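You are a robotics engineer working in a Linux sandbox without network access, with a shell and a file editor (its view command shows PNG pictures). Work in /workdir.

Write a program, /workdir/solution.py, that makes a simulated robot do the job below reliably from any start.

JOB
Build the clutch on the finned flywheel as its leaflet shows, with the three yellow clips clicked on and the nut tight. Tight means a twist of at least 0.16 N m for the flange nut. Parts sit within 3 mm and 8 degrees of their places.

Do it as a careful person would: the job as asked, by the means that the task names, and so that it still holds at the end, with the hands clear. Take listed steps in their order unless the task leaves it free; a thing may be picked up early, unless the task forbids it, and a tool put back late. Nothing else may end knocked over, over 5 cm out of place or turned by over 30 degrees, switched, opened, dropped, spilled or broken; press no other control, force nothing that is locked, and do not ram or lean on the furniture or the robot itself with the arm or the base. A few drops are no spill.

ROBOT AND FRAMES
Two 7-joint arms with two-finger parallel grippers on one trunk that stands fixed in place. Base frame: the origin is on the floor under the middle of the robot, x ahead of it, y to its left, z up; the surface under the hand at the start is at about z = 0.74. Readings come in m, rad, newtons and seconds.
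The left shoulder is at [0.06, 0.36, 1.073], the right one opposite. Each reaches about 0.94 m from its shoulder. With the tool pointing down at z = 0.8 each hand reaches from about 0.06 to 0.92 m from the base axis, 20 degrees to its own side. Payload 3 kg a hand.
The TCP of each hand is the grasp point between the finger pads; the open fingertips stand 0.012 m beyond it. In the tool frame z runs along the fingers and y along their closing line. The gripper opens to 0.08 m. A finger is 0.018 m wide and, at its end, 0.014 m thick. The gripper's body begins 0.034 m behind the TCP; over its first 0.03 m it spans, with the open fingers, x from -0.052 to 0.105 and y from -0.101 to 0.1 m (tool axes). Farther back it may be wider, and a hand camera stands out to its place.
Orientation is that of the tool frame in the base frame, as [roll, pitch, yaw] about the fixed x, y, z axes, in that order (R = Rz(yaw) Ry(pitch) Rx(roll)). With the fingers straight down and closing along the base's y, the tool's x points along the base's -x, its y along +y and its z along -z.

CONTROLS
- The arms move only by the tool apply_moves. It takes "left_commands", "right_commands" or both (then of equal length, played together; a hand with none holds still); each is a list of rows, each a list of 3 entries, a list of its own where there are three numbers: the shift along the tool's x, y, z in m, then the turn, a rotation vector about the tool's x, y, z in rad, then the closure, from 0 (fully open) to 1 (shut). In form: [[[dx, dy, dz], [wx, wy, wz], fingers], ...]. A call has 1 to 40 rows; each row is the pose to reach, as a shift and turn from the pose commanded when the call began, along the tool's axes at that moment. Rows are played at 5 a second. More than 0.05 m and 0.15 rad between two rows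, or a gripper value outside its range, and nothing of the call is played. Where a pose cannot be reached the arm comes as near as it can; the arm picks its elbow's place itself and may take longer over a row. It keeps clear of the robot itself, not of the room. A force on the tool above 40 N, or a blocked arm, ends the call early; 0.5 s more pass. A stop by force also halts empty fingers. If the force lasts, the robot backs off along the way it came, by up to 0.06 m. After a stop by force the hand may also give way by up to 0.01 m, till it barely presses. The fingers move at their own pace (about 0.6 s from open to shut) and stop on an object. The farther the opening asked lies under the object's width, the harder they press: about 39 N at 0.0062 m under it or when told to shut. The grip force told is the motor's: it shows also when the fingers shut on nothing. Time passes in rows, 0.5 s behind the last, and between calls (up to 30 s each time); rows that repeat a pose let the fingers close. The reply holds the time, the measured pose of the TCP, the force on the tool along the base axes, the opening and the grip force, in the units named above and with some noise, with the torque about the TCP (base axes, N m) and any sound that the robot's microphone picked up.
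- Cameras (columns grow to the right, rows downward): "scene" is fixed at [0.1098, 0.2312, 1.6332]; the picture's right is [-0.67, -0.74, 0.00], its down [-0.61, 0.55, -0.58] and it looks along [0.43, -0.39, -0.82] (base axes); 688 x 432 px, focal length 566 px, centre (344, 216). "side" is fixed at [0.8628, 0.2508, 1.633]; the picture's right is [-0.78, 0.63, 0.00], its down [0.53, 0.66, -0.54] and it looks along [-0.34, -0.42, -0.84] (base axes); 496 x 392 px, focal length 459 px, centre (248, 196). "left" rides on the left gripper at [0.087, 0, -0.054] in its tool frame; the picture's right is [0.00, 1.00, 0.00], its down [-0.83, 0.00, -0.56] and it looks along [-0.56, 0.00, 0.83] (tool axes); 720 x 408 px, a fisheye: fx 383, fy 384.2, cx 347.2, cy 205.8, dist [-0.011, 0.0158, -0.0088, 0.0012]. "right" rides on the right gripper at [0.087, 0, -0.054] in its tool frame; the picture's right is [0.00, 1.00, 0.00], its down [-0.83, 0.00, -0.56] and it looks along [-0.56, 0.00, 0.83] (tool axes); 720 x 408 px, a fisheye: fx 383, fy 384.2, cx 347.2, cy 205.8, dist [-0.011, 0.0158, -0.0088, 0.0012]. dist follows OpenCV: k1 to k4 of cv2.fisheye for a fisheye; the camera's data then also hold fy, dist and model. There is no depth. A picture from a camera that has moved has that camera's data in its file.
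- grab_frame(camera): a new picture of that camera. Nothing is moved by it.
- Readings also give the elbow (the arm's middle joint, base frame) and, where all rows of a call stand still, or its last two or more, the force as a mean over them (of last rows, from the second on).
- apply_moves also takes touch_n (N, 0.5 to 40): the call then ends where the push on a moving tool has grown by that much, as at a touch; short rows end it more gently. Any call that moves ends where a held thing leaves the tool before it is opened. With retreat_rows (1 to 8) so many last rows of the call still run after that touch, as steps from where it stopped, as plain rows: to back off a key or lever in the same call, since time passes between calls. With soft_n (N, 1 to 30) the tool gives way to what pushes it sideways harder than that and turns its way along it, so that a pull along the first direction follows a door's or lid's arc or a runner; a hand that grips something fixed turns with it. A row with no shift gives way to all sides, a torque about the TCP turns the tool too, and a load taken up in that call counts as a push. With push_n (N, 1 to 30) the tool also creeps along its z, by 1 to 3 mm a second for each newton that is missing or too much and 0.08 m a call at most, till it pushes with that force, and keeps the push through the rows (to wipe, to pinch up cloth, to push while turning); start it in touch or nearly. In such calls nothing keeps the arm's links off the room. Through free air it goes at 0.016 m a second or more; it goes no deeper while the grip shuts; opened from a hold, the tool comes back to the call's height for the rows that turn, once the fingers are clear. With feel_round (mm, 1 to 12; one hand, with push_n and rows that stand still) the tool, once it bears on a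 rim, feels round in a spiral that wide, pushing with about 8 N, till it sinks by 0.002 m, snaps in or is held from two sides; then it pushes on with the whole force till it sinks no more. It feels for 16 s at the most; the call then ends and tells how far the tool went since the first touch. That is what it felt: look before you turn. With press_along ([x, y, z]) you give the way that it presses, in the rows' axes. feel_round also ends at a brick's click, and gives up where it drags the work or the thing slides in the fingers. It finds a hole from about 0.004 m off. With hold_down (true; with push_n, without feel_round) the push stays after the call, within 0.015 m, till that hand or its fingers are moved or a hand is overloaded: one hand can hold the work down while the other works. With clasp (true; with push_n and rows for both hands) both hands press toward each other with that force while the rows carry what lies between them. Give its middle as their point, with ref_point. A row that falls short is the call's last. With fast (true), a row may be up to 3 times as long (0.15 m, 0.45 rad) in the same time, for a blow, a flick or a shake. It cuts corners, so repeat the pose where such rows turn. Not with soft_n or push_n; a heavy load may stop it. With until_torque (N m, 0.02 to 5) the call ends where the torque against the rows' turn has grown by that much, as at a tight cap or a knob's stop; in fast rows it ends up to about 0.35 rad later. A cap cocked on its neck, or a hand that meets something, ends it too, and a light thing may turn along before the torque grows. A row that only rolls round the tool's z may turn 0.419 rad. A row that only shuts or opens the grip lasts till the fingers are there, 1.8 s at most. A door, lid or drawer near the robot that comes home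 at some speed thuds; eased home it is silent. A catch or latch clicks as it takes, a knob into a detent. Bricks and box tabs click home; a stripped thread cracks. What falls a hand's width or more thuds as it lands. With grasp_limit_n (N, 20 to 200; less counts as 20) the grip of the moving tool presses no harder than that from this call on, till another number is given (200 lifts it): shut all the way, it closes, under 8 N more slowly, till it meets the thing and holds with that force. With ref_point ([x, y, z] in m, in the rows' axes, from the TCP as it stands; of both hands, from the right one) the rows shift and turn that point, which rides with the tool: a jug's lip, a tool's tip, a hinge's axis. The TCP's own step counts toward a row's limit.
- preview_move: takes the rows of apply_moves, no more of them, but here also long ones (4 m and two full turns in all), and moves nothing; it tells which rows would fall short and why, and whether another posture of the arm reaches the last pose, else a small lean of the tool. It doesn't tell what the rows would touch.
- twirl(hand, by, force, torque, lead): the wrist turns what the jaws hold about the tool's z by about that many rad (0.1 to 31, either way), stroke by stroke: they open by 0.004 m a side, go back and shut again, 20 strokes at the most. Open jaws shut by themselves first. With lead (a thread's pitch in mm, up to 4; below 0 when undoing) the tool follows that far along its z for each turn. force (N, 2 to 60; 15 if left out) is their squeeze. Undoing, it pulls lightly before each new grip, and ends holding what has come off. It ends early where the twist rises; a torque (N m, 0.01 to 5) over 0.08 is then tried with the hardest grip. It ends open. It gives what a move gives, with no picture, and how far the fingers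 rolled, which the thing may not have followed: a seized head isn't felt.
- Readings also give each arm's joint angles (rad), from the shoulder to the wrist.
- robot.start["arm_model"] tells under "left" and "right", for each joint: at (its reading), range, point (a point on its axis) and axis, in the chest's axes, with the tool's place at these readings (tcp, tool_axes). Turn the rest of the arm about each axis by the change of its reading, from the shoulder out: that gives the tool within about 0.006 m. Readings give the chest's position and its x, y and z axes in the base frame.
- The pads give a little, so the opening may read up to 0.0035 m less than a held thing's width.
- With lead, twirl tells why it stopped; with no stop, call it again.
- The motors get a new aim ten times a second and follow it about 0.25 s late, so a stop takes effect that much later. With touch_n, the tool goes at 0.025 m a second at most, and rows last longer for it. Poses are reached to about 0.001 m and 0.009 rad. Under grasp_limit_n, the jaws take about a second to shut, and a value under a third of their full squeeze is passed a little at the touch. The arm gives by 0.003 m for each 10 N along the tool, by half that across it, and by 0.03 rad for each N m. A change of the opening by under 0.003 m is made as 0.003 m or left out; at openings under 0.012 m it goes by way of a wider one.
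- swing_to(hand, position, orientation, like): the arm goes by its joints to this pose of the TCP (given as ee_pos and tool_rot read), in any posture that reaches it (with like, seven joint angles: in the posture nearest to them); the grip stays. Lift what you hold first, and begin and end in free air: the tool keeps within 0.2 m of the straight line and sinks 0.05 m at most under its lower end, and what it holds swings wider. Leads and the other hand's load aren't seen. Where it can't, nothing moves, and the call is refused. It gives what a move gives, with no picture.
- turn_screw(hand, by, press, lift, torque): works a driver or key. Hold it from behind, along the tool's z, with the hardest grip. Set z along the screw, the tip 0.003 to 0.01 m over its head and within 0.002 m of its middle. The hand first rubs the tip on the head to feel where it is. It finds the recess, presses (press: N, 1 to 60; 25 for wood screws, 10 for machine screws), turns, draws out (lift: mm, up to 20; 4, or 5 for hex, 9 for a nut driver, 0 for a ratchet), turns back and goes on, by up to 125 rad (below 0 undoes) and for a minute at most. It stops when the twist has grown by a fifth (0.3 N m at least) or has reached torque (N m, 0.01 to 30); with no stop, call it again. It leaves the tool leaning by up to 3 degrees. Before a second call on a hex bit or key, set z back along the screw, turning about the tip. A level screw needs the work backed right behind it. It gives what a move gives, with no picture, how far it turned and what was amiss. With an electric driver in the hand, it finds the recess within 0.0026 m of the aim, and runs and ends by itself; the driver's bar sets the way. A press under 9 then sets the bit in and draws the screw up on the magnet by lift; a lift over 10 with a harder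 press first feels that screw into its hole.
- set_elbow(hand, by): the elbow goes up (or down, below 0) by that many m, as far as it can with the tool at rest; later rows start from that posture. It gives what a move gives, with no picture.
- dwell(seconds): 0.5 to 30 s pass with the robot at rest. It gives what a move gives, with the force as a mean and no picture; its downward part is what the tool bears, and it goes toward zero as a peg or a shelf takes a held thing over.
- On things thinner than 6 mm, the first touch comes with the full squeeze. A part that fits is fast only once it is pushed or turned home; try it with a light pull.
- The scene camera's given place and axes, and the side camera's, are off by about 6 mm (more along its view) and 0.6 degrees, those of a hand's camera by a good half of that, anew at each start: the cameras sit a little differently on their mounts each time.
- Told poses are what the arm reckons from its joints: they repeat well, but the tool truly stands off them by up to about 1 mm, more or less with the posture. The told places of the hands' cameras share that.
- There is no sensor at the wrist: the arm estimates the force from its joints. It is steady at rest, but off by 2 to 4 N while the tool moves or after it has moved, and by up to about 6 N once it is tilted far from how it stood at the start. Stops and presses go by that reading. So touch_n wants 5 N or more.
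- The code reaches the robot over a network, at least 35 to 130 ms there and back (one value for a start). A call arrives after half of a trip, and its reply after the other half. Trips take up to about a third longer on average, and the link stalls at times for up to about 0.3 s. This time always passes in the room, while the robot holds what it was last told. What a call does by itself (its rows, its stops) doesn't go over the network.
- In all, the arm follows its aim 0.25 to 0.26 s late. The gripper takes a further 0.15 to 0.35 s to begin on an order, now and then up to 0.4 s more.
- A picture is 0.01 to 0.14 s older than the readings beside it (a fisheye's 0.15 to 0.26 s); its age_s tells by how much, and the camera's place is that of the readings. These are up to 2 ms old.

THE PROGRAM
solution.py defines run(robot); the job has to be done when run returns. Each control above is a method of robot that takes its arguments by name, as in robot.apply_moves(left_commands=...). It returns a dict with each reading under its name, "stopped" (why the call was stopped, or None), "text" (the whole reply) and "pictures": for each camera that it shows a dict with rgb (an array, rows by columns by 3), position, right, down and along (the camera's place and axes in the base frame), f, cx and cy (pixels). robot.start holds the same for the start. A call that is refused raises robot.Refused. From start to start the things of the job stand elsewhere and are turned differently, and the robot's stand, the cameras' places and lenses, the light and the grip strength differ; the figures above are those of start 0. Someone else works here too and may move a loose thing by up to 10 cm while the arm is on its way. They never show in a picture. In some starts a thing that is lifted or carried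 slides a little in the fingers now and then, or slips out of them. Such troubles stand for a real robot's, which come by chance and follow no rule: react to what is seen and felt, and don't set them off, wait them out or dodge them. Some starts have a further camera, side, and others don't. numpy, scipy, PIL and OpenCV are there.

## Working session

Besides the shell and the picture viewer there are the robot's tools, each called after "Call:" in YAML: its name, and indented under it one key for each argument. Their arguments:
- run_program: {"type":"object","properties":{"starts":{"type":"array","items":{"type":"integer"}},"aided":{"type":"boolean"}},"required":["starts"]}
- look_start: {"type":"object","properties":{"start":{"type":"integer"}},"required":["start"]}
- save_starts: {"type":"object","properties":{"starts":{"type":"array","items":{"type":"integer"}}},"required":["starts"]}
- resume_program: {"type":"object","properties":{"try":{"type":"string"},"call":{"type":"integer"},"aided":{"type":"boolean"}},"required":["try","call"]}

Start 0 reads:
t: 0.0
left_ee_pos: [0.5591, 0.1958, 1.0214]
left_tool_rot: [3.142, 0.0, 3.141]
left_contact_force: [0.0, 0.0, 0.0]
left_torque: [0.0, 0.0, 0.0]
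left_opening: 0.0799
left_grasp_force: 0.1
left_joint angles: [0.229, -0.01, 0.091, 2.217, 0.002, 0.935, 0.318]
left_elbow: [0.1352, 0.335, 1.39]
right_ee_pos: [0.5324, -0.285, 1.087]
right_tool_rot: [3.141, 0.0, -3.142]
right_contact_force: [0.0, 0.0, 0.0]
right_torque: [0.0, 0.0, 0.0]
right_opening: 0.0799
right_grasp_force: 0.0
right_joint angles: [0.075, -0.22, 0.077, 2.274, 0.019, 1.087, 0.141]
right_elbow: [0.0709, -0.3528, 1.399]
chest position: [0.0001, 0.0001, 1.0729]
chest axes: [[1.0, 0.0, 0.0], [0.0, 1.0, 0.0], [0.0, 0.0, 1.0]]
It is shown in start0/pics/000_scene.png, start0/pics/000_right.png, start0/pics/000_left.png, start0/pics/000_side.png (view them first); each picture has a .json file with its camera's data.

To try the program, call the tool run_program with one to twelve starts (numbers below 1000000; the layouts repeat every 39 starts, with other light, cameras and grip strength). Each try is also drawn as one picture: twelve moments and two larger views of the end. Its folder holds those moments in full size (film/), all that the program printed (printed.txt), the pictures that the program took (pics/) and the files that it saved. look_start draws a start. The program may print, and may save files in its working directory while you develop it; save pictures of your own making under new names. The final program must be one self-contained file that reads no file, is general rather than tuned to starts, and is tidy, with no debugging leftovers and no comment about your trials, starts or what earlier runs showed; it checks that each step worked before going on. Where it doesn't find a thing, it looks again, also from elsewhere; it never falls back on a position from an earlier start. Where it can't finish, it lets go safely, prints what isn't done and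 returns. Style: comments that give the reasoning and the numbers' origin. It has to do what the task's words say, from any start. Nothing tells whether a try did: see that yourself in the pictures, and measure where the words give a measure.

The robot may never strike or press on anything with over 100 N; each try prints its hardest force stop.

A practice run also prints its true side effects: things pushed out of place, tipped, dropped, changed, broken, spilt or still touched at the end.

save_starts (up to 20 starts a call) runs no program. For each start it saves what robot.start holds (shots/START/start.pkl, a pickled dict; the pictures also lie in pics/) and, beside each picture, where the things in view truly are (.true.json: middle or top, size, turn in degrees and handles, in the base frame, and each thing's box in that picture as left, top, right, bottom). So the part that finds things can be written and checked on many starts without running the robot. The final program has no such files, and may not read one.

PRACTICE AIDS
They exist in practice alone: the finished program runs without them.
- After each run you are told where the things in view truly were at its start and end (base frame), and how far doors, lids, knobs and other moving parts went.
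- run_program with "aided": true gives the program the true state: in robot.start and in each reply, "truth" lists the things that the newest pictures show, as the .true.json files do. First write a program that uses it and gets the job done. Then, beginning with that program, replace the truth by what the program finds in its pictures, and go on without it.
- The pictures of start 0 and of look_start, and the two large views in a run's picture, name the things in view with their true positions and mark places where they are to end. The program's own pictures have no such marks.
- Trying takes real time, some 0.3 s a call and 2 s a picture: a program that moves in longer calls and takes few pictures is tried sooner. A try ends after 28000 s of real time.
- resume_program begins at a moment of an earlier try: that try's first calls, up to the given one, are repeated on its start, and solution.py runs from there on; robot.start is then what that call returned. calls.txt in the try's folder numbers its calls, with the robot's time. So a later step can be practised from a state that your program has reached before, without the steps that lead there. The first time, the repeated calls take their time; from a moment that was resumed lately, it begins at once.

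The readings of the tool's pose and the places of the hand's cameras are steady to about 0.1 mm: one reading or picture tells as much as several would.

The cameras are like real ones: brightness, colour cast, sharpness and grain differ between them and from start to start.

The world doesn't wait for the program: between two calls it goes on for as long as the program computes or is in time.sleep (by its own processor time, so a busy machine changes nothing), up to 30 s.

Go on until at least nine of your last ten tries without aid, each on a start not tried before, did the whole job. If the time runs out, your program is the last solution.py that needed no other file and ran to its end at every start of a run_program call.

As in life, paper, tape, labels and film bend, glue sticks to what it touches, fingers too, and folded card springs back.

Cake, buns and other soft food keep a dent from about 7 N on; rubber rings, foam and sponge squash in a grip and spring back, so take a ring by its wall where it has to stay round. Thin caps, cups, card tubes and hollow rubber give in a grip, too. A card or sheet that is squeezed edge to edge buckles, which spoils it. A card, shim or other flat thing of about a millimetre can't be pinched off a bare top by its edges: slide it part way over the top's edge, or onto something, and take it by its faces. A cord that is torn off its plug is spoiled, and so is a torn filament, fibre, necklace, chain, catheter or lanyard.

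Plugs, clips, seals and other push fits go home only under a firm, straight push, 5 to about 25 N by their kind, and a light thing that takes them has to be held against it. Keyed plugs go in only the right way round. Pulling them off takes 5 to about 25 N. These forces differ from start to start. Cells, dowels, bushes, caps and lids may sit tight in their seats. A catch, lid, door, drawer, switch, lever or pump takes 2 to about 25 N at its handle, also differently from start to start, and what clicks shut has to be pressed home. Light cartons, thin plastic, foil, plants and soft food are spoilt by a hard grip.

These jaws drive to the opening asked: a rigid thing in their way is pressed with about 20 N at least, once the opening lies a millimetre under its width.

```bash
cd /workdir; ls -laR . | head -50; nproc; free -g; python3 -c "import cv2, scipy, numpy; print(cv2.__version__, scipy.__version__, numpy.__version__)"; for f in start0/pics/*.json; do echo $f; cat $f; echo; done
```

```text
.:
total 16
drwxr-xr-x  4 agent agent 4096 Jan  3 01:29 .
drwxr-xr-x 22 root  root  4096 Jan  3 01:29 ..
drwxr-xr-x  2 agent agent 4096 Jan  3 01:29 pics
drwxr-xr-x  3 agent agent 4096 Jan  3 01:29 start0

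./pics:
total 8
drwxr-xr-x 2 agent agent 4096 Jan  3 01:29 .
drwxr-xr-x 4 agent agent 4096 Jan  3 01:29 ..

./start0:
total 12
drwxr-xr-x 3 agent agent 4096 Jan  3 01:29 .
drwxr-xr-x 4 agent agent 4096 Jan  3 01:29 ..
drwxr-xr-x 2 agent agent 4096 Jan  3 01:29 pics

./start0/pics:
total 1448
drwxr-xr-x 2 agent agent   4096 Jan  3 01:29 .
drwxr-xr-x 3 agent agent   4096 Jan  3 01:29 ..
-rw-r--r-- 1 agent agent    271 Jan  1  1970 000_left.json
-rw-r--r-- 1 agent agent 369117 Jan  1  1970 000_left.png
-rw-r--r-- 1 agent agent    263 Jan  1  1970 000_right.json
-rw-r--r-- 1 agent agent 358932 Jan  1  1970 000_right.png
-rw-r--r-- 1 agent agent    199 Jan  1  1970 000_scene.json
-rw-r--r-- 1 agent agent 432758 Jan  1  1970 000_scene.png
-rw-r--r-- 1 agent agent    195 Jan  1  1970 000_side.json
-rw-r--r-- 1 agent agent 286868 Jan  1  1970 000_side.png
2
               total        used        free      shared  buff/cache   available
Mem:               3           0           3           0           0           3
Swap:              0           0           0
4.12.0 1.16.1 2.3.5
start0/pics/000_left.json
{"position": [0.473, 0.1955, 1.0741], "right": [0.0003, 1.0, -0.0005], "down": [0.8279, 0.0001, 0.5608], "along": [0.5608, -0.0005, -0.8279], "f": 383.0, "cx": 347.2, "cy": 205.8, "fy": 384.2, "dist": [-0.011, 0.0158, -0.0088, 0.0012], "model": "fisheye", "age_s": 0.199}
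start0/pics/000_right.json
{"position": [0.4457, -0.2853, 1.1408], "right": [-0.0, 1.0, 0.0], "down": [0.8281, 0.0, 0.5606], "along": [0.5606, 0.0001, -0.8281], "f": 383.0, "cx": 347.2, "cy": 205.8, "fy": 384.2, "dist": [-0.011, 0.0158, -0.0088, 0.0012], "model": "fisheye", "age_s": 0.238}
start0/pics/000_scene.json
{"position": [0.1098, 0.2312, 1.6332], "right": [-0.6705, -0.7419, 0.0], "down": [-0.6053, 0.5471, -0.5781], "along": [0.4289, -0.3877, -0.8159], "f": 566.3, "cx": 344.0, "cy": 216.0, "age_s": 0.075}
start0/pics/000_side.json
{"position": [0.8628, 0.2508, 1.633], "right": [-0.779, 0.627, 0.0], "down": [0.5287, 0.6569, -0.5376], "along": [-0.3371, -0.4188, -0.8432], "f": 459.4, "cx": 248.0, "cy": 196.0, "age_s": 0.093}
```

View /workdir/start0/pics/000_scene.png

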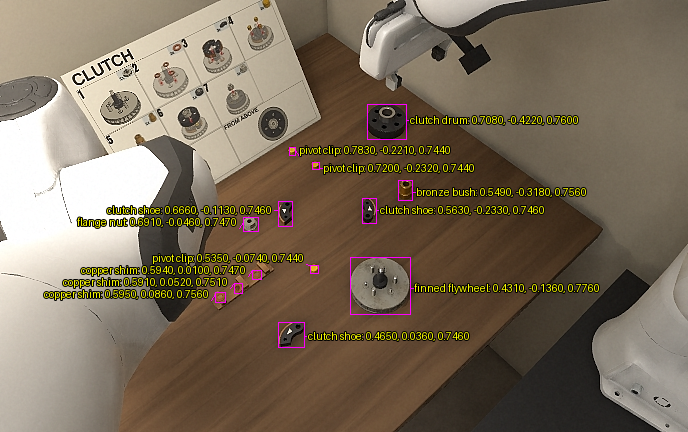

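View /workdir/start0/pics/000_right.png

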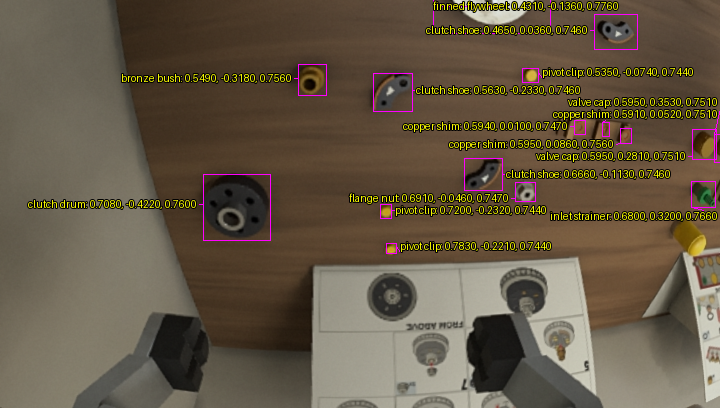

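View /workdir/start0/pics/000_left.png

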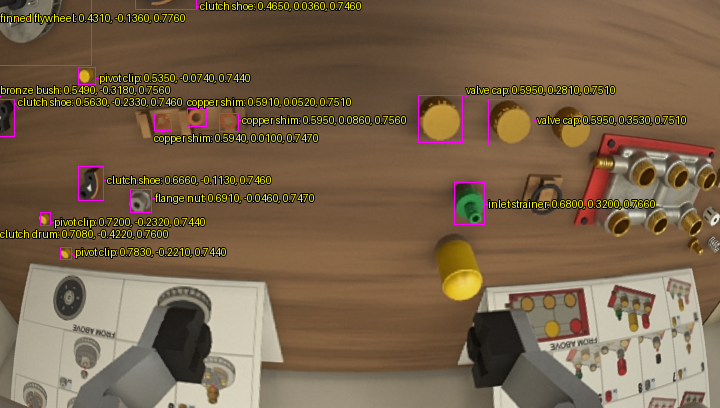

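View /workdir/start0/pics/000_side.png

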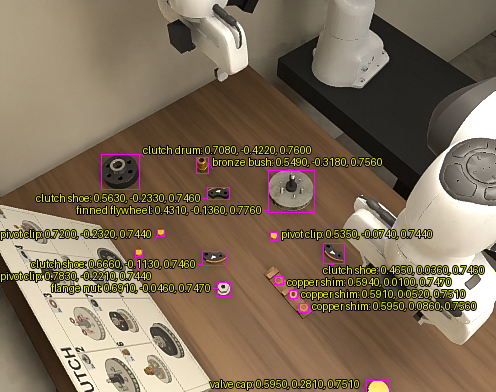

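Call:
save_starts:
  starts: [0,1,2,3,4,5,6,7,8,9,10,11,12,13,14,15,16,17,18,19]

```text
shots/0: start.pkl, pics/000_scene.true.json, pics/000_right.true.json, pics/000_left.true.json, pics/000_side.true.json
shots/1: start.pkl, pics/000_scene.true.json, pics/000_right.true.json, pics/000_left.true.json, pics/000_side.true.json
shots/2: start.pkl, pics/000_scene.true.json, pics/000_right.true.json, pics/000_left.true.json, pics/000_side.true.json
shots/3: start.pkl, pics/000_scene.true.json, pics/000_right.true.json, pics/000_left.true.json, pics/000_side.true.json
shots/4: start.pkl, pics/000_scene.true.json, pics/000_right.true.json, pics/000_left.true.json, pics/000_side.true.json
shots/5: start.pkl, pics/000_scene.true.json, pics/000_right.true.json, pics/000_left.true.json, pics/000_side.true.json
shots/6: start.pkl, pics/000_scene.true.json, pics/000_right.true.json, pics/000_left.true.json, pics/000_side.true.json
shots/7: start.pkl, pics/000_scene.true.json, pics/000_right.true.json, pics/000_left.true.json, pics/000_side.true.json
shots/8: start.pkl, pics/000_scene.true.json, pics/000_right.true.json, pics/000_left.true.json, pics/000_side.true.json
shots/9: start.pkl, pics/000_scene.true.json, pics/000_right.true.json, pics/000_left.true.json, pics/000_side.true.json
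shots/10: start.pkl, pics/000_scene.true.json, pics/000_right.true.json, pics/000_left.true.json, pics/000_side.true.json
shots/11: start.pkl, pics/000_scene.true.json, pics/000_right.true.json, pics/000_left.true.json, pics/000_side.true.json
shots/12: start.pkl, pics/000_scene.true.json, pics/000_right.true.json, pics/000_left.true.json, pics/000_side.true.json
shots/13: start.pkl, pics/000_scene.true.json, pics/000_right.true.json, pics/000_left.true.json, pics/000_side.true.json
shots/14: start.pkl, pics/000_scene.true.json, pics/000_right.true.json, pics/000_left.true.json, pics/000_side.true.json
shots/15: start.pkl, pics/000_scene.true.json, pics/000_right.true.json, pics/000_left.true.json, pics/000_side.true.json
shots/16: start.pkl, pics/000_scene.true.json, pics/000_right.true.json, pics/000_left.true.json, pics/000_side.true.json
shots/17: start.pkl, pics/000_scene.true.json, pics/000_right.true.json, pics/000_left.true.json, pics/000_side.true.json
shots/18: start.pkl, pics/000_scene.true.json, pics/000_right.true.json, pics/000_left.true.json, pics/000_side.true.json
shots/19: start.pkl, pics/000_scene.true.json, pics/000_right.true.json, pics/000_left.true.json, pics/000_side.true.json
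```

Call:
look_start:
  start: 1

```text
t: 0.0
left_ee_pos: [0.5582, 0.1895, 1.0649]
left_tool_rot: [3.14, -0.004, 3.137]
left_contact_force: [0.0, 0.0, 0.0]
left_torque: [0.0, 0.0, 0.0]
left_opening: 0.0799
left_grasp_force: 0.1
left_joint angles: [0.237, -0.054, 0.091, 2.149, 0.003, 1.051, 0.321]
left_elbow: [0.122, 0.3372, 1.3929]
right_ee_pos: [0.6378, -0.279, 1.0316]
right_tool_rot: [3.142, 0.0, -3.141]
right_contact_force: [0.0, 0.0, 0.0]
right_torque: [0.0, 0.0, 0.0]
right_opening: 0.0799
right_grasp_force: 0.1
right_joint angles: [0.098, 0.143, 0.044, 1.99, -0.007, 1.007, 0.145]
right_elbow: [0.1859, -0.344, 1.3738]
chest position: [-0.0001, 0.0001, 1.073]
chest axes: [[1.0, 0.0, 0.0], [0.0, 1.0, 0.0], [0.0, 0.0, 1.0]]
pictures: runs/002_start1/pics/000_scene.png, runs/002_start1/pics/000_right.png, runs/002_start1/pics/000_left.png, runs/002_start1/pics/000_side.png
```

```bash
cd /workdir; ls shots/0 shots/0/pics runs/*; cat shots/0/pics/000_scene.true.json | python3 -m json.tool | head -150; python3 -c "
import pickle
d=pickle.load(open('shots/0/start.pkl','rb'))
for k,v in d.items():
    if k!='pictures': print(k, v)
    else:
        for c,p in v.items(): print(c, {a:(b if a!='rgb' else b.shape) for a,b in p.items()})
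"
```

```text
runs/002_start1:
pics

shots/0:
pics
start.pkl

shots/0/pics:
000_left.json
000_left.png
000_left.true.json
000_right.json
000_right.png
000_right.true.json
000_scene.json
000_scene.png
000_scene.true.json
000_side.json
000_side.png
000_side.true.json
{
    "time_s": 0.0,
    "things": [
        {
            "name": "finned flywheel",
            "centre": [
                0.431,
                -0.136,
                0.776
            ],
            "size": [
                0.102,
                0.102,
                0.073
            ],
            "yaw": -100.0,
            "tilt": 0,
            "foot_top_z": [
                0.74,
                0.813
            ],
            "box": [
                350,
                257,
                410,
                314
            ]
        },
        {
            "name": "copper shim",
            "centre": [
                0.595,
                0.086,
                0.756
            ],
            "size": [
                0.017,
                0.017,
                0.002
            ],
            "yaw": -90.0,
            "tilt": 0,
            "foot_top_z": [
                0.755,
                0.757
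            ],
            "box": [
                215,
                292,
                225,
                302
            ]
        },
        {
            "name": "clutch shoe",
            "centre": [
                0.563,
                -0.233,
                0.746
            ],
            "size": [
                0.035,
                0.045,
                0.012
            ],
            "yaw": -167.0,
            "tilt": 0,
            "foot_top_z": [
                0.74,
                0.752
            ],
            "box": [
                362,
                198,
                376,
                223
            ]
        },
        {
            "name": "copper shim",
            "centre": [
                0.591,
                0.052,
                0.751
            ],
            "size": [
                0.017,
                0.017,
                0.002
            ],
            "yaw": -98.0,
            "tilt": 35,
            "foot_top_z": [
                0.745,
                0.758
            ],
            "box": [
                234,
                283,
                242,
                293
            ]
        },
        {
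            "name": "clutch shoe",
            "centre": [
                0.666,
                -0.113,
                0.746
            ],
            "size": [
                0.035,
                0.045,
                0.012
            ],
            "yaw": 10.0,
            "tilt": 0,
            "foot_top_z": [
                0.74,
                0.752
            ],
            "box": [
                278,
                201,
                292,
                226
            ]
        },
        {
            "name": "copper shim",
            "centre": [
                0.594,
                0.01,
                0.747
            ],
            "size": [
                0.017,
                0.017,
                0.002
            ],
            "yaw": -93.0,
            "tilt": 0,
            "foot_top_z": [
                0.746,
                0.748
            ],
            "box": [
                252,
                270,
                261,
stopped None
text t: 0.0
left_ee_pos: [0.5591, 0.1958, 1.0214]
left_tool_rot: [3.142, 0.0, 3.141]
left_contact_force: [0.0, 0.0, 0.0]
left_torque: [0.0, 0.0, 0.0]
left_opening: 0.0799
left_grasp_force: 0.1
left_joint angles: [0.229, -0.01, 0.091, 2.217, 0.002, 0.935, 0.318]
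left_elbow: [0.1352, 0.335, 1.39]
right_ee_pos: [0.5324, -0.285, 1.087]
right_tool_rot: [3.141, 0.0, -3.142]
right_contact_force: [0.0, 0.0, 0.0]
right_torque: [0.0, 0.0, 0.0]
right_opening: 0.0799
right_grasp_force: 0.0
right_joint angles: [0.075, -0.22, 0.077, 2.274, 0.019, 1.087, 0.141]
right_elbow: [0.0709, -0.3528, 1.399]
chest position: [0.0001, 0.0001, 1.0729]
chest axes: [[1.0, 0.0, 0.0], [0.0, 1.0, 0.0], [0.0, 0.0, 1.0]]
t 0.0
left_ee_pos [0.5591, 0.1958, 1.0214]
left_tool_rot [3.142, 0.0, 3.141]
left_contact_force [0.0, 0.0, 0.0]
left_torque [0.0, 0.0, 0.0]
left_opening 0.0799
left_grasp_force 0.1
left_joint angles [0.229, -0.01, 0.091, 2.217, 0.002, 0.935, 0.318]
left_elbow [0.1352, 0.335, 1.39]
right_ee_pos [0.5324, -0.285, 1.087]
right_tool_rot [3.141, 0.0, -3.142]
right_contact_force [0.0, 0.0, 0.0]
right_torque [0.0, 0.0, 0.0]
right_opening 0.0799
right_grasp_force 0.0
right_joint angles [0.075, -0.22, 0.077, 2.274, 0.019, 1.087, 0.141]
right_elbow [0.0709, -0.3528, 1.399]
chest position [0.0001, 0.0001, 1.0729]
chest axes [[1.0, 0.0, 0.0], [0.0, 1.0, 0.0], [0.0, 0.0, 1.0]]
scene {'position': array([0.1098, 0.2312, 1.6332]), 'right': array([-0.6705, -0.7419,  0.    ]), 'down': array([-0.6053,  0.5471, -0.5781]), 'along': array([ 0.4289, -0.3877, -0.8159]), 'f': 566.3, 'cx': 344.0, 'cy': 216.0, 'age_s': 0.075, 'rgb': (432, 688, 3)}
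right {'position': array([ 0.4457, -0.2853,  1.1408]), 'right': array([-0.,  1.,  0.]), 'down': array([0.8281, 0.    , 0.5606]), 'along': array([ 5.606e-01,  1.000e-04, -8.281e-01]), 'f': 383.0, 'cx': 347.2, 'cy': 205.8, 'fy': 384.2, 'dist': array([-0.011 ,  0.0158, -0.0088,  0.0012]), 'model': 'fisheye', 'age_s': 0.238, 'rgb': (408, 720, 3)}
left {'position': array([0.473 , 0.1955, 1.0741]), 'right': array([ 3.e-04,  1.e+00, -5.e-04]), 'down': array([8.279e-01, 1.000e-04, 5.608e-01]), 'along': array([ 5.608e-01, -5.000e-04, -8.279e-01]), 'f': 383.0, 'cx': 347.2, 'cy': 205.8, 'fy': 384.2, 'dist': array([-0.011 ,  0.0158, -0.0088,  0.0012]), 'model': 'fisheye', 'age_s': 0.199, 'rgb': (408, 720, 3)}
side {'position': array([0.8628, 0.2508, 1.633 ]), 'right': array([-0.779,  0.627,  0.   ]), 'down': array([ 0.5287,  0.6569, -0.5376]), 'along': array([-0.3371, -0.4188, -0.8432]), 'f': 459.4, 'cx': 248.0, 'cy': 196.0, 'age_s': 0.093, 'rgb': (392, 496, 3)}
arm_model {'left': {'at': [0.22777, -0.01012, 0.09023, 2.21657, 0.00122, 0.93497, 0.31765], 'range': [[-2.86234, 2.86234], [-1.72788, 1.72788], [-2.86234, 2.86234], [0.10472, 3.03687], [-2.86234, 2.86234], [-0.57596, 3.12414], [-3.64774, 2.07694]], 'point': [[0.06, 0.36, 0.0], [0.06, 0.36, 0.0], [0.0569, 0.3607, 0.316], [0.1352, 0.3349, 0.3168], [0.4753, 0.2232, 0.1552], [0.4753, 0.2232, 0.1552], [0.5589, 0.1957, 0.0483]], 'axis': [[0.0, 0.0, -1.0], [0.2258, 0.9742, 0.0], [0.0099, -0.0023, -0.9999], [0.3126, 0.9499, 0.0009], [-0.7645, 0.2511, 0.5937], [0.312, 0.9501, 0.0], [-0.0002, 0.0001, 1.0]], 'slides': [False, False, False, False, False, False, False], 'tcp': [0.559, 0.1957, -0.0517], 'tool_axes': [[-1.0, -0.0003, -0.0002], [-0.0003, 1.0, -0.0001], [0.0002, -0.0001, -1.0]]}, 'right': {'at': [0.07575, -0.21991, 0.07749,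 2.27381, 0.01937, 1.08682, 0.14207], 'range': [[-2.86234, 2.86234], [-1.72788, 1.72788], [-2.86234, 2.86234], [0.10472, 3.03687], [-2.86234, 2.86234], [-0.57596, 3.12414], [-3.64774, 2.07694]], 'point': [[0.06, -0.36, 0.0], [0.06, -0.36, 0.0], [-0.0087, -0.3652, 0.3084], [0.0708, -0.3528, 0.3263], [0.4451, -0.2975, 0.2208], [0.4451, -0.2975, 0.2208], [0.5322, -0.285, 0.1138]], 'axis': [[0.0, 0.0, 1.0], [-0.0756, 0.9971, 0.0], [-0.2175, -0.0165, 0.9759], [-0.1508, 0.9884, -0.0169], [0.8763, 0.1257, -0.4651], [-0.1419, 0.9899, 0.0002], [0.0003, 0.0003, -1.0]], 'slides': [False, False, False, False, False, False, False], 'tcp': [0.5323, -0.2849, 0.0138], 'tool_axes': [[-1.0, -0.0002, -0.0003], [-0.0002, 1.0, 0.0003], [0.0003, 0.0003, -1.0]]}}
```

Call:
save_starts:
  starts: [20,21,22,23,24,25,26,27,28,29,30,31,32,33,34,35,36,37,38]

```text
shots/20: start.pkl, pics/000_scene.true.json, pics/000_right.true.json, pics/000_left.true.json, pics/000_side.true.json
shots/21: start.pkl, pics/000_scene.true.json, pics/000_right.true.json, pics/000_left.true.json, pics/000_side.true.json
shots/22: start.pkl, pics/000_scene.true.json, pics/000_right.true.json, pics/000_left.true.json, pics/000_side.true.json
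shots/23: start.pkl, pics/000_scene.true.json, pics/000_right.true.json, pics/000_left.true.json, pics/000_side.true.json
shots/24: start.pkl, pics/000_scene.true.json, pics/000_right.true.json, pics/000_left.true.json, pics/000_side.true.json
shots/25: start.pkl, pics/000_scene.true.json, pics/000_right.true.json, pics/000_left.true.json, pics/000_side.true.json
shots/26: start.pkl, pics/000_scene.true.json, pics/000_right.true.json, pics/000_left.true.json, pics/000_side.true.json
shots/27: start.pkl, pics/000_scene.true.json, pics/000_right.true.json, pics/000_left.true.json, pics/000_side.true.json
shots/28: start.pkl, pics/000_scene.true.json, pics/000_right.true.json, pics/000_left.true.json, pics/000_side.true.json
shots/29: start.pkl, pics/000_scene.true.json, pics/000_right.true.json, pics/000_left.true.json, pics/000_side.true.json
shots/30: start.pkl, pics/000_scene.true.json, pics/000_right.true.json, pics/000_left.true.json, pics/000_side.true.json
shots/31: start.pkl, pics/000_scene.true.json, pics/000_right.true.json, pics/000_left.true.json, pics/000_side.true.json
shots/32: start.pkl, pics/000_scene.true.json, pics/000_right.true.json, pics/000_left.true.json, pics/000_side.true.json
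shots/33: start.pkl, pics/000_scene.true.json, pics/000_right.true.json, pics/000_left.true.json, pics/000_side.true.json
shots/34: start.pkl, pics/000_scene.true.json, pics/000_right.true.json, pics/000_left.true.json, pics/000_side.true.json
shots/35: start.pkl, pics/000_scene.true.json, pics/000_right.true.json, pics/000_left.true.json, pics/000_side.true.json
shots/36: start.pkl, pics/000_scene.true.json, pics/000_right.true.json, pics/000_left.true.json, pics/000_side.true.json
shots/37: start.pkl, pics/000_scene.true.json, pics/000_right.true.json, pics/000_left.true.json, pics/000_side.true.json
shots/38: start.pkl, pics/000_scene.true.json, pics/000_right.true.json, pics/000_left.true.json, pics/000_side.true.json
```

```bash
cd /workdir; mkdir -p tmp; cat > tmp/overview.py <<'E'
import json,glob,pickle,numpy as np,cv2
for s in range(39):
    d=pickle.load(open(f'shots/{s}/start.pkl','rb'))
    th={}
    for f in glob.glob(f'shots/{s}/pics/*.true.json'):
        for t in json.load(open(f))['things']:
            th[(t['name'],tuple(t['centre']))]=t
    print('==',s,list(d['pictures']),d['left_ee_pos'],d['right_ee_pos'], d['chest position'], d['pictures']['scene']['position'],d['pictures']['scene']['rgb'].shape, d['pictures']['left']['rgb'].shape, d['pictures']['left']['f'])
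    if s<6:
      for k in sorted(th):
        t=th[k]; print('   ',t['name'],t['centre'],t['size'],t['yaw'],t['tilt'],t['foot_top_z'],{a:b for a,b in t.items() if a not in ('name','centre','size','yaw','tilt','foot_top_z','box')})
ims=[]
for s in range(39):
    d=pickle.load(open(f'shots/{s}/start.pkl','rb'))
    im=cv2.resize(d['pictures']['scene']['rgb'][:,:,::-1],(640,400)).copy()
    cv2.putText(im,str(s),(5,25),0,1,(0,255,255),2)
    ims.append(im)
ims+= [np.zeros_like(ims[0])]*6
for k in range(5):
    cv2.imwrite(f'tmp/ov{k}.png',np.vstack([np.hstack(ims[k*9+r*3:k*9+r*3+3]) for r in range(3)]))
E
python3 tmp/overview.py
```

```text
== 0 ['scene', 'right', 'left', 'side'] [0.5591, 0.1958, 1.0214] [0.5324, -0.285, 1.087] [0.0001, 0.0001, 1.0729] [0.1098 0.2312 1.6332] (432, 688, 3) (408, 720, 3) 383.0
    bronze bush [0.549, -0.318, 0.756] [0.028, 0.028, 0.032] -179.0 0 [0.74, 0.772] {}
    clutch drum [0.708, -0.422, 0.76] [0.083, 0.083, 0.039] -175.0 0 [0.74, 0.779] {}
    clutch shoe [0.465, 0.036, 0.746] [0.035, 0.045, 0.012] -29.0 0 [0.74, 0.752] {}
    clutch shoe [0.563, -0.233, 0.746] [0.035, 0.045, 0.012] -167.0 0 [0.74, 0.752] {}
    clutch shoe [0.666, -0.113, 0.746] [0.035, 0.045, 0.012] 10.0 0 [0.74, 0.752] {}
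    copper shim [0.591, 0.052, 0.751] [0.017, 0.017, 0.002] -98.0 35 [0.745, 0.758] {}
    copper shim [0.594, 0.01, 0.747] [0.017, 0.017, 0.002] -93.0 0 [0.746, 0.748] {}
    copper shim [0.595, 0.086, 0.756] [0.017, 0.017, 0.002] -90.0 0 [0.755, 0.757] {}
    finned flywheel [0.431, -0.136, 0.776] [0.102, 0.102, 0.073] -100.0 0 [0.74, 0.813] {}
    flange nut [0.691, -0.046, 0.747] [0.027, 0.027, 0.014] 120.0 0 [0.74, 0.754] {}
    inlet strainer [0.68, 0.32, 0.766] [0.03, 0.03, 0.052] -90.0 0 [0.74, 0.792] {}
    pivot clip [0.535, -0.074, 0.744] [0.014, 0.014, 0.009] 118.0 0 [0.74, 0.749] {}
    pivot clip [0.72, -0.232, 0.744] [0.014, 0.014, 0.009] 33.0 0 [0.74, 0.749] {}
    pivot clip [0.783, -0.221, 0.744] [0.014, 0.014, 0.009] 154.0 0 [0.74, 0.749] {}
    valve cap [0.595, 0.281, 0.751] [0.037, 0.037, 0.022] -90.0 0 [0.74, 0.762] {}
    valve cap [0.595, 0.353, 0.751] [0.037, 0.037, 0.022] -90.0 0 [0.74, 0.762] {}
== 1 ['scene', 'right', 'left', 'side'] [0.5582, 0.1895, 1.0649] [0.6378, -0.279, 1.0316] [-0.0001, 0.0001, 1.073] [ 0.3074 -0.116   1.6794] (432, 688, 3) (408, 720, 3) 383.0
    bronze bush [0.722, 0.05, 0.756] [0.028, 0.028, 0.032] 17.0 0 [0.74, 0.772] {}
    clutch drum [0.472, -0.265, 0.76] [0.083, 0.083, 0.039] -170.0 0 [0.74, 0.779] {}
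    clutch shoe [0.512, 0.212, 0.746] [0.035, 0.045, 0.012] -80.0 0 [0.74, 0.752] {}
    clutch shoe [0.659, 0.135, 0.746] [0.035, 0.045, 0.012] 180.0 0 [0.74, 0.752] {}
    clutch shoe [0.747, 0.216, 0.746] [0.035, 0.045, 0.012] 99.0 0 [0.74, 0.752] {}
    copper shim [0.595, -0.006, 0.756] [0.017, 0.017, 0.002] -90.0 0 [0.755, 0.757] {}
    copper shim [0.595, 0.055, 0.747] [0.017, 0.017, 0.002] -97.0 0 [0.746, 0.748] {}
    copper shim [0.595, 0.086, 0.756] [0.017, 0.017, 0.002] -90.0 0 [0.755, 0.757] {}
    finned flywheel [0.654, -0.106, 0.776] [0.102, 0.102, 0.073] -94.0 0 [0.74, 0.813] {}
    flange nut [0.774, -0.212, 0.747] [0.027, 0.027, 0.014] 44.0 0 [0.74, 0.754] {}
    inlet strainer [0.68, 0.32, 0.766] [0.03, 0.03, 0.052] -90.0 0 [0.74, 0.792] {}
    pivot clip [0.527, -0.176, 0.744] [0.014, 0.014, 0.009] -166.0 0 [0.74, 0.749] {}
    pivot clip [0.598, -0.218, 0.744] [0.014, 0.014, 0.009] -59.0 0 [0.74, 0.749] {}
    pivot clip [0.767, -0.073, 0.744] [0.014, 0.014, 0.009] -21.0 0 [0.74, 0.749] {}
    valve cap [0.595, 0.281, 0.751] [0.037, 0.037, 0.022] -90.0 0 [0.74, 0.762] {}
    valve cap [0.595, 0.353, 0.751] [0.037, 0.037, 0.022] -90.0 0 [0.74, 0.762] {}
== 2 ['scene', 'right', 'left', 'side'] [0.6766, 0.1413, 1.0269] [0.4659, -0.2369, 1.0158] [0.0001, -0.0, 1.0729] [0.4309 0.4641 1.4726] (432, 688, 3) (408, 720, 3) 383.0
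    air chamber [0.76, 0.32, 0.777] [0.044, 0.044, 0.074] -90.0 0 [0.74, 0.814] {}
    bronze bush [0.732, -0.302, 0.756] [0.028, 0.028, 0.032] 49.0 0 [0.74, 0.772] {}
    clutch drum [0.619, -0.305, 0.76] [0.083, 0.083, 0.039] 158.0 0 [0.74, 0.779] {}
    clutch shoe [0.503, 0.004, 0.746] [0.035, 0.045, 0.012] 69.0 0 [0.74, 0.752] {}
    clutch shoe [0.701, -0.121, 0.746] [0.035, 0.045, 0.012] -144.0 0 [0.74, 0.752] {}
    clutch shoe [0.71, 0.044, 0.746] [0.035, 0.045, 0.012] 3.0 0 [0.74, 0.752] {}
    copper shim [0.595, -0.006, 0.756] [0.017, 0.017, 0.002] -90.0 0 [0.755, 0.757] {}
    copper shim [0.595, 0.04, 0.756] [0.017, 0.017, 0.002] -90.0 0 [0.755, 0.757] {}
    copper shim [0.595, 0.086, 0.756] [0.017, 0.017, 0.002] -90.0 0 [0.755, 0.757] {}
    finned flywheel [0.468, -0.159, 0.776] [0.102, 0.102, 0.073] 91.0 0 [0.74, 0.813] {}
    flange nut [0.617, -0.148, 0.747] [0.027, 0.027, 0.014] 117.0 0 [0.74, 0.754] {}
    inlet strainer [0.68, 0.32, 0.766] [0.03, 0.03, 0.052] -90.0 0 [0.74, 0.792] {}
    pivot clip [0.55, -0.48, 0.744] [0.014, 0.014, 0.009] -125.0 0 [0.74, 0.749] {}
    pivot clip [0.64, -0.048, 0.744] [0.014, 0.014, 0.009] 156.0 0 [0.74, 0.749] {}
    pivot clip [0.777, -0.02, 0.744] [0.014, 0.014, 0.009] -159.0 0 [0.74, 0.749] {}
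    valve cap [0.595, 0.281, 0.751] [0.037, 0.037, 0.022] -90.0 0 [0.74, 0.762] {}
== 3 ['scene', 'right', 'left', 'side'] [0.514, 0.2246, 1.0349] [0.4584, -0.261, 0.9917] [-0.0, 0.0, 1.073] [0.7927 0.3719 1.5681] (432, 688, 3) (408, 720, 3) 383.0
    bronze bush [0.584, -0.305, 0.756] [0.028, 0.028, 0.032] -9.0 0 [0.74, 0.772] {}
    clutch drum [0.711, -0.259, 0.76] [0.083, 0.083, 0.039] 118.0 0 [0.74, 0.779] {}
    clutch shoe [0.506, -0.026, 0.746] [0.035, 0.045, 0.012] 39.0 0 [0.74, 0.752] {}
    clutch shoe [0.667, 0.009, 0.746] [0.035, 0.045, 0.012] -34.0 0 [0.74, 0.752] {}
    clutch shoe [0.74, 0.045, 0.746] [0.035, 0.045, 0.012] 173.0 0 [0.74, 0.752] {}
    copper shim [0.595, -0.006, 0.756] [0.017, 0.017, 0.002] -90.0 0 [0.755, 0.757] {}
    copper shim [0.595, 0.04, 0.756] [0.017, 0.017, 0.002] -90.0 0 [0.755, 0.757] {}
    copper shim [0.595, 0.086, 0.756] [0.017, 0.017, 0.002] -90.0 0 [0.755, 0.757] {}
    finned flywheel [0.636, -0.13, 0.776] [0.102, 0.102, 0.073] -88.0 0 [0.74, 0.813] {}
    flange nut [0.73, -0.032, 0.747] [0.027, 0.027, 0.014] -52.0 0 [0.74, 0.754] {}
    inlet strainer [0.68, 0.32, 0.766] [0.03, 0.03, 0.052] -90.0 0 [0.74, 0.792] {}
    pivot clip [0.614, -0.476, 0.744] [0.014, 0.014, 0.009] 29.0 0 [0.74, 0.749] {}
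    pivot clip [0.619, -0.212, 0.744] [0.014, 0.014, 0.009] 150.0 0 [0.74, 0.749] {}
    pivot clip [0.743, -0.111, 0.744] [0.014, 0.014, 0.009] 153.0 0 [0.74, 0.749] {}
    valve cap [0.595, 0.281, 0.751] [0.037, 0.037, 0.022] -90.0 0 [0.74, 0.762] {}
    valve cap [0.595, 0.353, 0.751] [0.037, 0.037, 0.022] -90.0 0 [0.74, 0.762] {}
== 4 ['scene', 'right', 'left', 'side'] [0.4838, 0.0388, 0.9883] [0.4646, -0.4191, 1.0102] [-0.0001, -0.0002, 1.0729] [0.6518 0.4429 1.4522] (432, 688, 3) (408, 720, 3) 383.0
    bronze bush [0.748, -0.203, 0.756] [0.028, 0.028, 0.032] -160.0 0 [0.74, 0.772] {}
    clutch drum [0.612, -0.431, 0.76] [0.083, 0.083, 0.039] -76.0 0 [0.74, 0.779] {}
    clutch shoe [0.508, -0.068, 0.746] [0.035, 0.045, 0.012] 14.0 0 [0.74, 0.752] {}
    clutch shoe [0.525, 0.109, 0.746] [0.035, 0.045, 0.012] 131.0 0 [0.74, 0.752] {}
    clutch shoe [0.67, 0.035, 0.746] [0.035, 0.045, 0.012] -118.0 0 [0.74, 0.752] {}
    copper shim [0.595, -0.006, 0.756] [0.017, 0.017, 0.002] -90.0 0 [0.755, 0.757] {}
    copper shim [0.595, 0.04, 0.756] [0.017, 0.017, 0.002] -90.0 0 [0.755, 0.757] {}
    copper shim [0.595, 0.086, 0.756] [0.017, 0.017, 0.002] -90.0 0 [0.755, 0.757] {}
    finned flywheel [0.629, -0.13, 0.776] [0.102, 0.102, 0.073] 91.0 0 [0.74, 0.813] {}
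    flange nut [0.491, -0.3, 0.747] [0.027, 0.027, 0.014] 66.0 0 [0.74, 0.754] {}
    inlet strainer [0.68, 0.32, 0.766] [0.03, 0.03, 0.052] -90.0 0 [0.74, 0.792] {}
    pivot clip [0.629, -0.335, 0.744] [0.014, 0.014, 0.009] 123.0 0 [0.74, 0.749] {}
    pivot clip [0.648, -0.216, 0.744] [0.014, 0.014, 0.009] -2.0 0 [0.74, 0.749] {}
    pivot clip [0.701, -0.301, 0.744] [0.014, 0.014, 0.009] -66.0 0 [0.74, 0.749] {}
    valve cap [0.595, 0.281, 0.751] [0.037, 0.037, 0.022] -90.0 0 [0.74, 0.762] {}
    valve cap [0.595, 0.353, 0.751] [0.037, 0.037, 0.022] -90.0 0 [0.74, 0.762] {}
== 5 ['scene', 'right', 'left', 'side'] [0.5891, 0.2413, 1.0309] [0.5979, -0.2558, 0.983] [-0.0, 0.0001, 1.073] [0.3577 0.6397 1.3634] (432, 688, 3) (408, 720, 3) 383.0
    bronze bush [0.729, 0.01, 0.756] [0.028, 0.028, 0.032] -130.0 0 [0.74, 0.772] {}
    clutch drum [0.617, -0.292, 0.76] [0.083, 0.083, 0.039] -80.0 0 [0.74, 0.779] {}
    clutch shoe [0.457, -0.095, 0.746] [0.035, 0.045, 0.012] -85.0 0 [0.74, 0.752] {}
    clutch shoe [0.492, 0.102, 0.746] [0.035, 0.045, 0.012] -123.0 0 [0.74, 0.752] {}
    clutch shoe [0.772, 0.186, 0.746] [0.035, 0.045, 0.012] -19.0 0 [0.74, 0.752] {}
    copper shim [0.595, -0.006, 0.756] [0.017, 0.017, 0.002] -90.0 0 [0.755, 0.757] {}
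    copper shim [0.595, 0.086, 0.756] [0.017, 0.017, 0.002] -90.0 0 [0.755, 0.757] {}
    copper shim [0.597, 0.04, 0.756] [0.017, 0.017, 0.002] -84.0 0 [0.755, 0.757] {}
    finned flywheel [0.611, -0.135, 0.776] [0.102, 0.102, 0.073] 2.0 0 [0.74, 0.813] {}
    flange nut [0.683, -0.041, 0.747] [0.027, 0.027, 0.014] 100.0 0 [0.74, 0.754] {}
    inlet strainer [0.68, 0.32, 0.766] [0.03, 0.03, 0.052] -90.0 0 [0.74, 0.792] {}
    pivot clip [0.493, -0.275, 0.744] [0.014, 0.014, 0.009] 78.0 0 [0.74, 0.749] {}
    pivot clip [0.727, -0.401, 0.744] [0.014, 0.014, 0.009] 5.0 0 [0.74, 0.749] {}
    pivot clip [0.727, -0.112, 0.744] [0.014, 0.014, 0.009] 171.0 0 [0.74, 0.749] {}
    valve cap [0.595, 0.281, 0.751] [0.037, 0.037, 0.022] -90.0 0 [0.74, 0.762] {}
    valve cap [0.595, 0.353, 0.751] [0.037, 0.037, 0.022] -90.0 0 [0.74, 0.762] {}
== 6 ['scene', 'right', 'left', 'side'] [0.5797, 0.1757, 1.0365] [0.5177, -0.3845, 1.0394] [0.0, 0.0001, 1.0731] [0.7825 0.4074 1.4886] (432, 688, 3) (408, 720, 3) 383.0
== 7 ['scene', 'right', 'left', 'side'] [0.534, 0.144, 1.0139] [0.5061, -0.2817, 1.0022] [0.0, 0.0001, 1.073] [0.7264 0.5319 1.3586] (432, 688, 3) (408, 720, 3) 383.0
== 8 ['scene', 'right', 'left', 'side'] [0.5348, 0.0312, 1.0561] [0.3572, -0.3822, 1.0647] [0.0, -0.0002, 1.0732] [0.3944 0.5376 1.0519] (432, 688, 3) (408, 720, 3) 383.0
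== 9 ['scene', 'right', 'left', 'side'] [0.6314, 0.1827, 1.0564] [0.5162, -0.2422, 0.9909] [-0.0001, 0.0, 1.0732] [0.9695 0.469  1.3855] (432, 688, 3) (408, 720, 3) 383.0
== 10 ['scene', 'right', 'left', 'side'] [0.4802, 0.0697, 1.0277] [0.4676, -0.3638, 1.0] [0.0, -0.0, 1.0729] [0.7406 0.2518 1.579 ] (432, 688, 3) (408, 720, 3) 383.0
== 11 ['scene', 'right', 'left', 'side'] [0.5714, 0.1253, 1.0455] [0.3926, -0.34, 1.0232] [-0.0001, 0.0001, 1.073] [0.7905 0.3816 1.486 ] (432, 688, 3) (408, 720, 3) 383.0
== 12 ['scene', 'right', 'left', 'side'] [0.6391, 0.1179, 1.0569] [0.4547, -0.3228, 1.0896] [-0.0002, 0.0, 1.073] [0.3161 0.6484 1.1477] (432, 688, 3) (408, 720, 3) 383.0
== 13 ['scene', 'right', 'left', 'side'] [0.412, 0.5887, 1.0512] [0.4831, -0.3599, 1.011] [-0.0, -0.0001, 1.0729] [0.355  0.6359 1.7327] (432, 688, 3) (408, 720, 3) 383.0
== 14 ['scene', 'right', 'left', 'side'] [0.409, 0.0346, 1.0749] [0.4398, -0.3582, 1.0441] [-0.0001, 0.0002, 1.073] [ 0.4797 -0.0032  1.7134] (432, 688, 3) (408, 720, 3) 383.0
== 15 ['scene', 'right', 'left', 'side'] [0.628, 0.2193, 0.9963] [0.5809, -0.2636, 1.0298] [0.0001, 0.0, 1.0731] [0.8803 0.4055 1.4877] (432, 688, 3) (408, 720, 3) 383.0
== 16 ['scene', 'right', 'left', 'side'] [0.5424, 0.1228, 1.061] [0.4392, -0.3404, 1.0309] [-0.0001, 0.0001, 1.0729] [0.6995 0.3708 1.6295] (432, 688, 3) (408, 720, 3) 383.0
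== 17 ['scene', 'right', 'left', 'side'] [0.6604, 0.1549, 1.0505] [0.5036, -0.3382, 1.0176] [0.0, 0.0001, 1.0731] [0.3421 0.4784 1.418 ] (432, 688, 3) (408, 720, 3) 383.0
== 18 ['scene', 'right', 'left', 'side'] [0.6679, 0.1865, 0.9883] [0.4599, -0.2429, 1.0587] [0.0001, 0.0001, 1.0731] [1.0145 0.4291 1.3787] (432, 688, 3) (408, 720, 3) 383.0
== 19 ['scene', 'right', 'left', 'side'] [0.5252, 0.3156, 1.0915] [0.5811, -0.2108, 1.0899] [-0.0, -0.0002, 1.073] [0.9023 0.5836 1.431 ] (432, 688, 3) (408, 720, 3) 383.0
== 20 ['scene', 'right', 'left', 'side'] [0.5857, 0.2499, 1.0252] [0.6083, -0.291, 0.9939] [-0.0002, -0.0002, 1.0728] [0.8831 0.4959 1.4899] (432, 688, 3) (408, 720, 3) 383.0
== 21 ['scene', 'right', 'left', 'side'] [0.6457, 0.1433, 1.0158] [0.512, -0.3628, 1.0305] [0.0002, -0.0, 1.0731] [0.1406 0.5213 1.3482] (432, 688, 3) (408, 720, 3) 383.0
== 22 ['scene', 'right', 'left', 'side'] [0.6559, 0.2144, 1.0906] [0.4644, -0.3305, 1.0421] [0.0, -0.0001, 1.0728] [0.8599 0.4453 1.4465] (432, 688, 3) (408, 720, 3) 383.0
== 23 ['scene', 'right', 'left', 'side'] [0.4065, 0.0589, 1.0709] [0.5132, -0.4533, 1.0599] [0.0001, -0.0001, 1.0729] [0.3416 0.3847 1.5341] (432, 688, 3) (408, 720, 3) 383.0
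== 24 ['scene', 'right', 'left', 'side'] [0.6505, 0.1387, 1.0507] [0.5203, -0.4145, 1.0903] [0.0001, -0.0001, 1.0731] [0.862  0.4616 1.3784] (432, 688, 3) (408, 720, 3) 383.0
== 25 ['scene', 'right', 'left', 'side'] [0.633, 0.0096, 1.0684] [0.4587, -0.4799, 1.0167] [0.0001, 0.0002, 1.0729] [0.8435 0.427  1.3964] (432, 688, 3) (408, 720, 3) 383.0
== 26 ['scene', 'right', 'left', 'side'] [0.4065, 0.0558, 1.0513] [0.5824, -0.386, 1.0537] [-0.0, -0.0001, 1.073] [0.3025 0.5394 1.4189] (432, 688, 3) (408, 720, 3) 383.0
== 27 ['scene', 'right', 'left', 'side'] [0.4816, 0.0557, 1.0345] [0.4534, -0.3642, 1.0055] [-0.0, -0.0, 1.0732] [0.9199 0.4192 1.3538] (432, 688, 3) (408, 720, 3) 383.0
== 28 ['scene', 'right', 'left', 'side'] [0.609, 0.1648, 1.0722] [0.4845, -0.3438, 1.0642] [0.0001, 0.0001, 1.073] [0.7462 0.374  1.5873] (432, 688, 3) (408, 720, 3) 383.0
== 29 ['scene', 'right', 'left', 'side'] [0.4066, 0.0562, 1.0489] [0.4349, -0.3077, 1.0509] [0.0, -0.0, 1.0731] [0.8125 0.4133 1.489 ] (432, 688, 3) (408, 720, 3) 383.0
== 30 ['scene', 'right', 'left', 'side'] [0.4073, 0.0524, 1.0766] [0.4487, -0.3687, 1.0322] [-0.0001, -0.0, 1.0731] [0.3414 0.5523 1.3261] (432, 688, 3) (408, 720, 3) 383.0
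== 31 ['scene', 'right', 'left', 'side'] [0.4795, 0.0743, 0.999] [0.4922, -0.3349, 1.002] [-0.0001, 0.0002, 1.0729] [0.7713 0.3392 1.5124] (432, 688, 3) (408, 720, 3) 383.0
== 32 ['scene', 'right', 'left', 'side'] [0.6451, 0.1672, 1.0339] [0.543, -0.3153, 1.0312] [0.0, 0.0001, 1.073] [0.1251 0.6389 1.1218] (432, 688, 3) (408, 720, 3) 383.0
== 33 ['scene', 'right', 'left', 'side'] [0.662, 0.2258, 1.0173] [0.5395, -0.2991, 1.0365] [-0.0, 0.0001, 1.0729] [0.4569 0.6092 1.4273] (432, 688, 3) (408, 720, 3) 383.0
== 34 ['scene', 'right', 'left', 'side'] [0.5229, 0.1733, 1.0771] [0.4329, -0.3121, 1.0026] [0.0, 0.0002, 1.0729] [0.3192 0.6727 1.3324] (432, 688, 3) (408, 720, 3) 383.0
== 35 ['scene', 'right', 'left', 'side'] [0.4059, 0.0628, 1.0518] [0.4589, -0.3042, 1.0571] [0.0002, -0.0002, 1.0729] [0.363  0.2511 1.5709] (432, 688, 3) (408, 720, 3) 383.0
== 36 ['scene', 'right', 'left', 'side'] [0.5121, 0.0884, 1.0126] [0.4662, -0.3298, 0.9988] [-0.0, -0.0, 1.0729] [0.9144 0.5048 1.3658] (432, 688, 3) (408, 720, 3) 383.0
== 37 ['scene', 'right', 'left', 'side'] [0.5903, 0.2004, 1.0492] [0.4655, -0.2298, 1.0141] [-0.0002, 0.0001, 1.073] [0.9242 0.2967 1.5754] (432, 688, 3) (408, 720, 3) 383.0
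== 38 ['scene', 'right', 'left', 'side'] [0.6668, 0.1607, 1.0777] [0.4535, -0.3626, 1.0407] [0.0002, 0.0001, 1.0729] [0.2877 0.6825 1.106 ] (432, 688, 3) (408, 720, 3) 383.0
```

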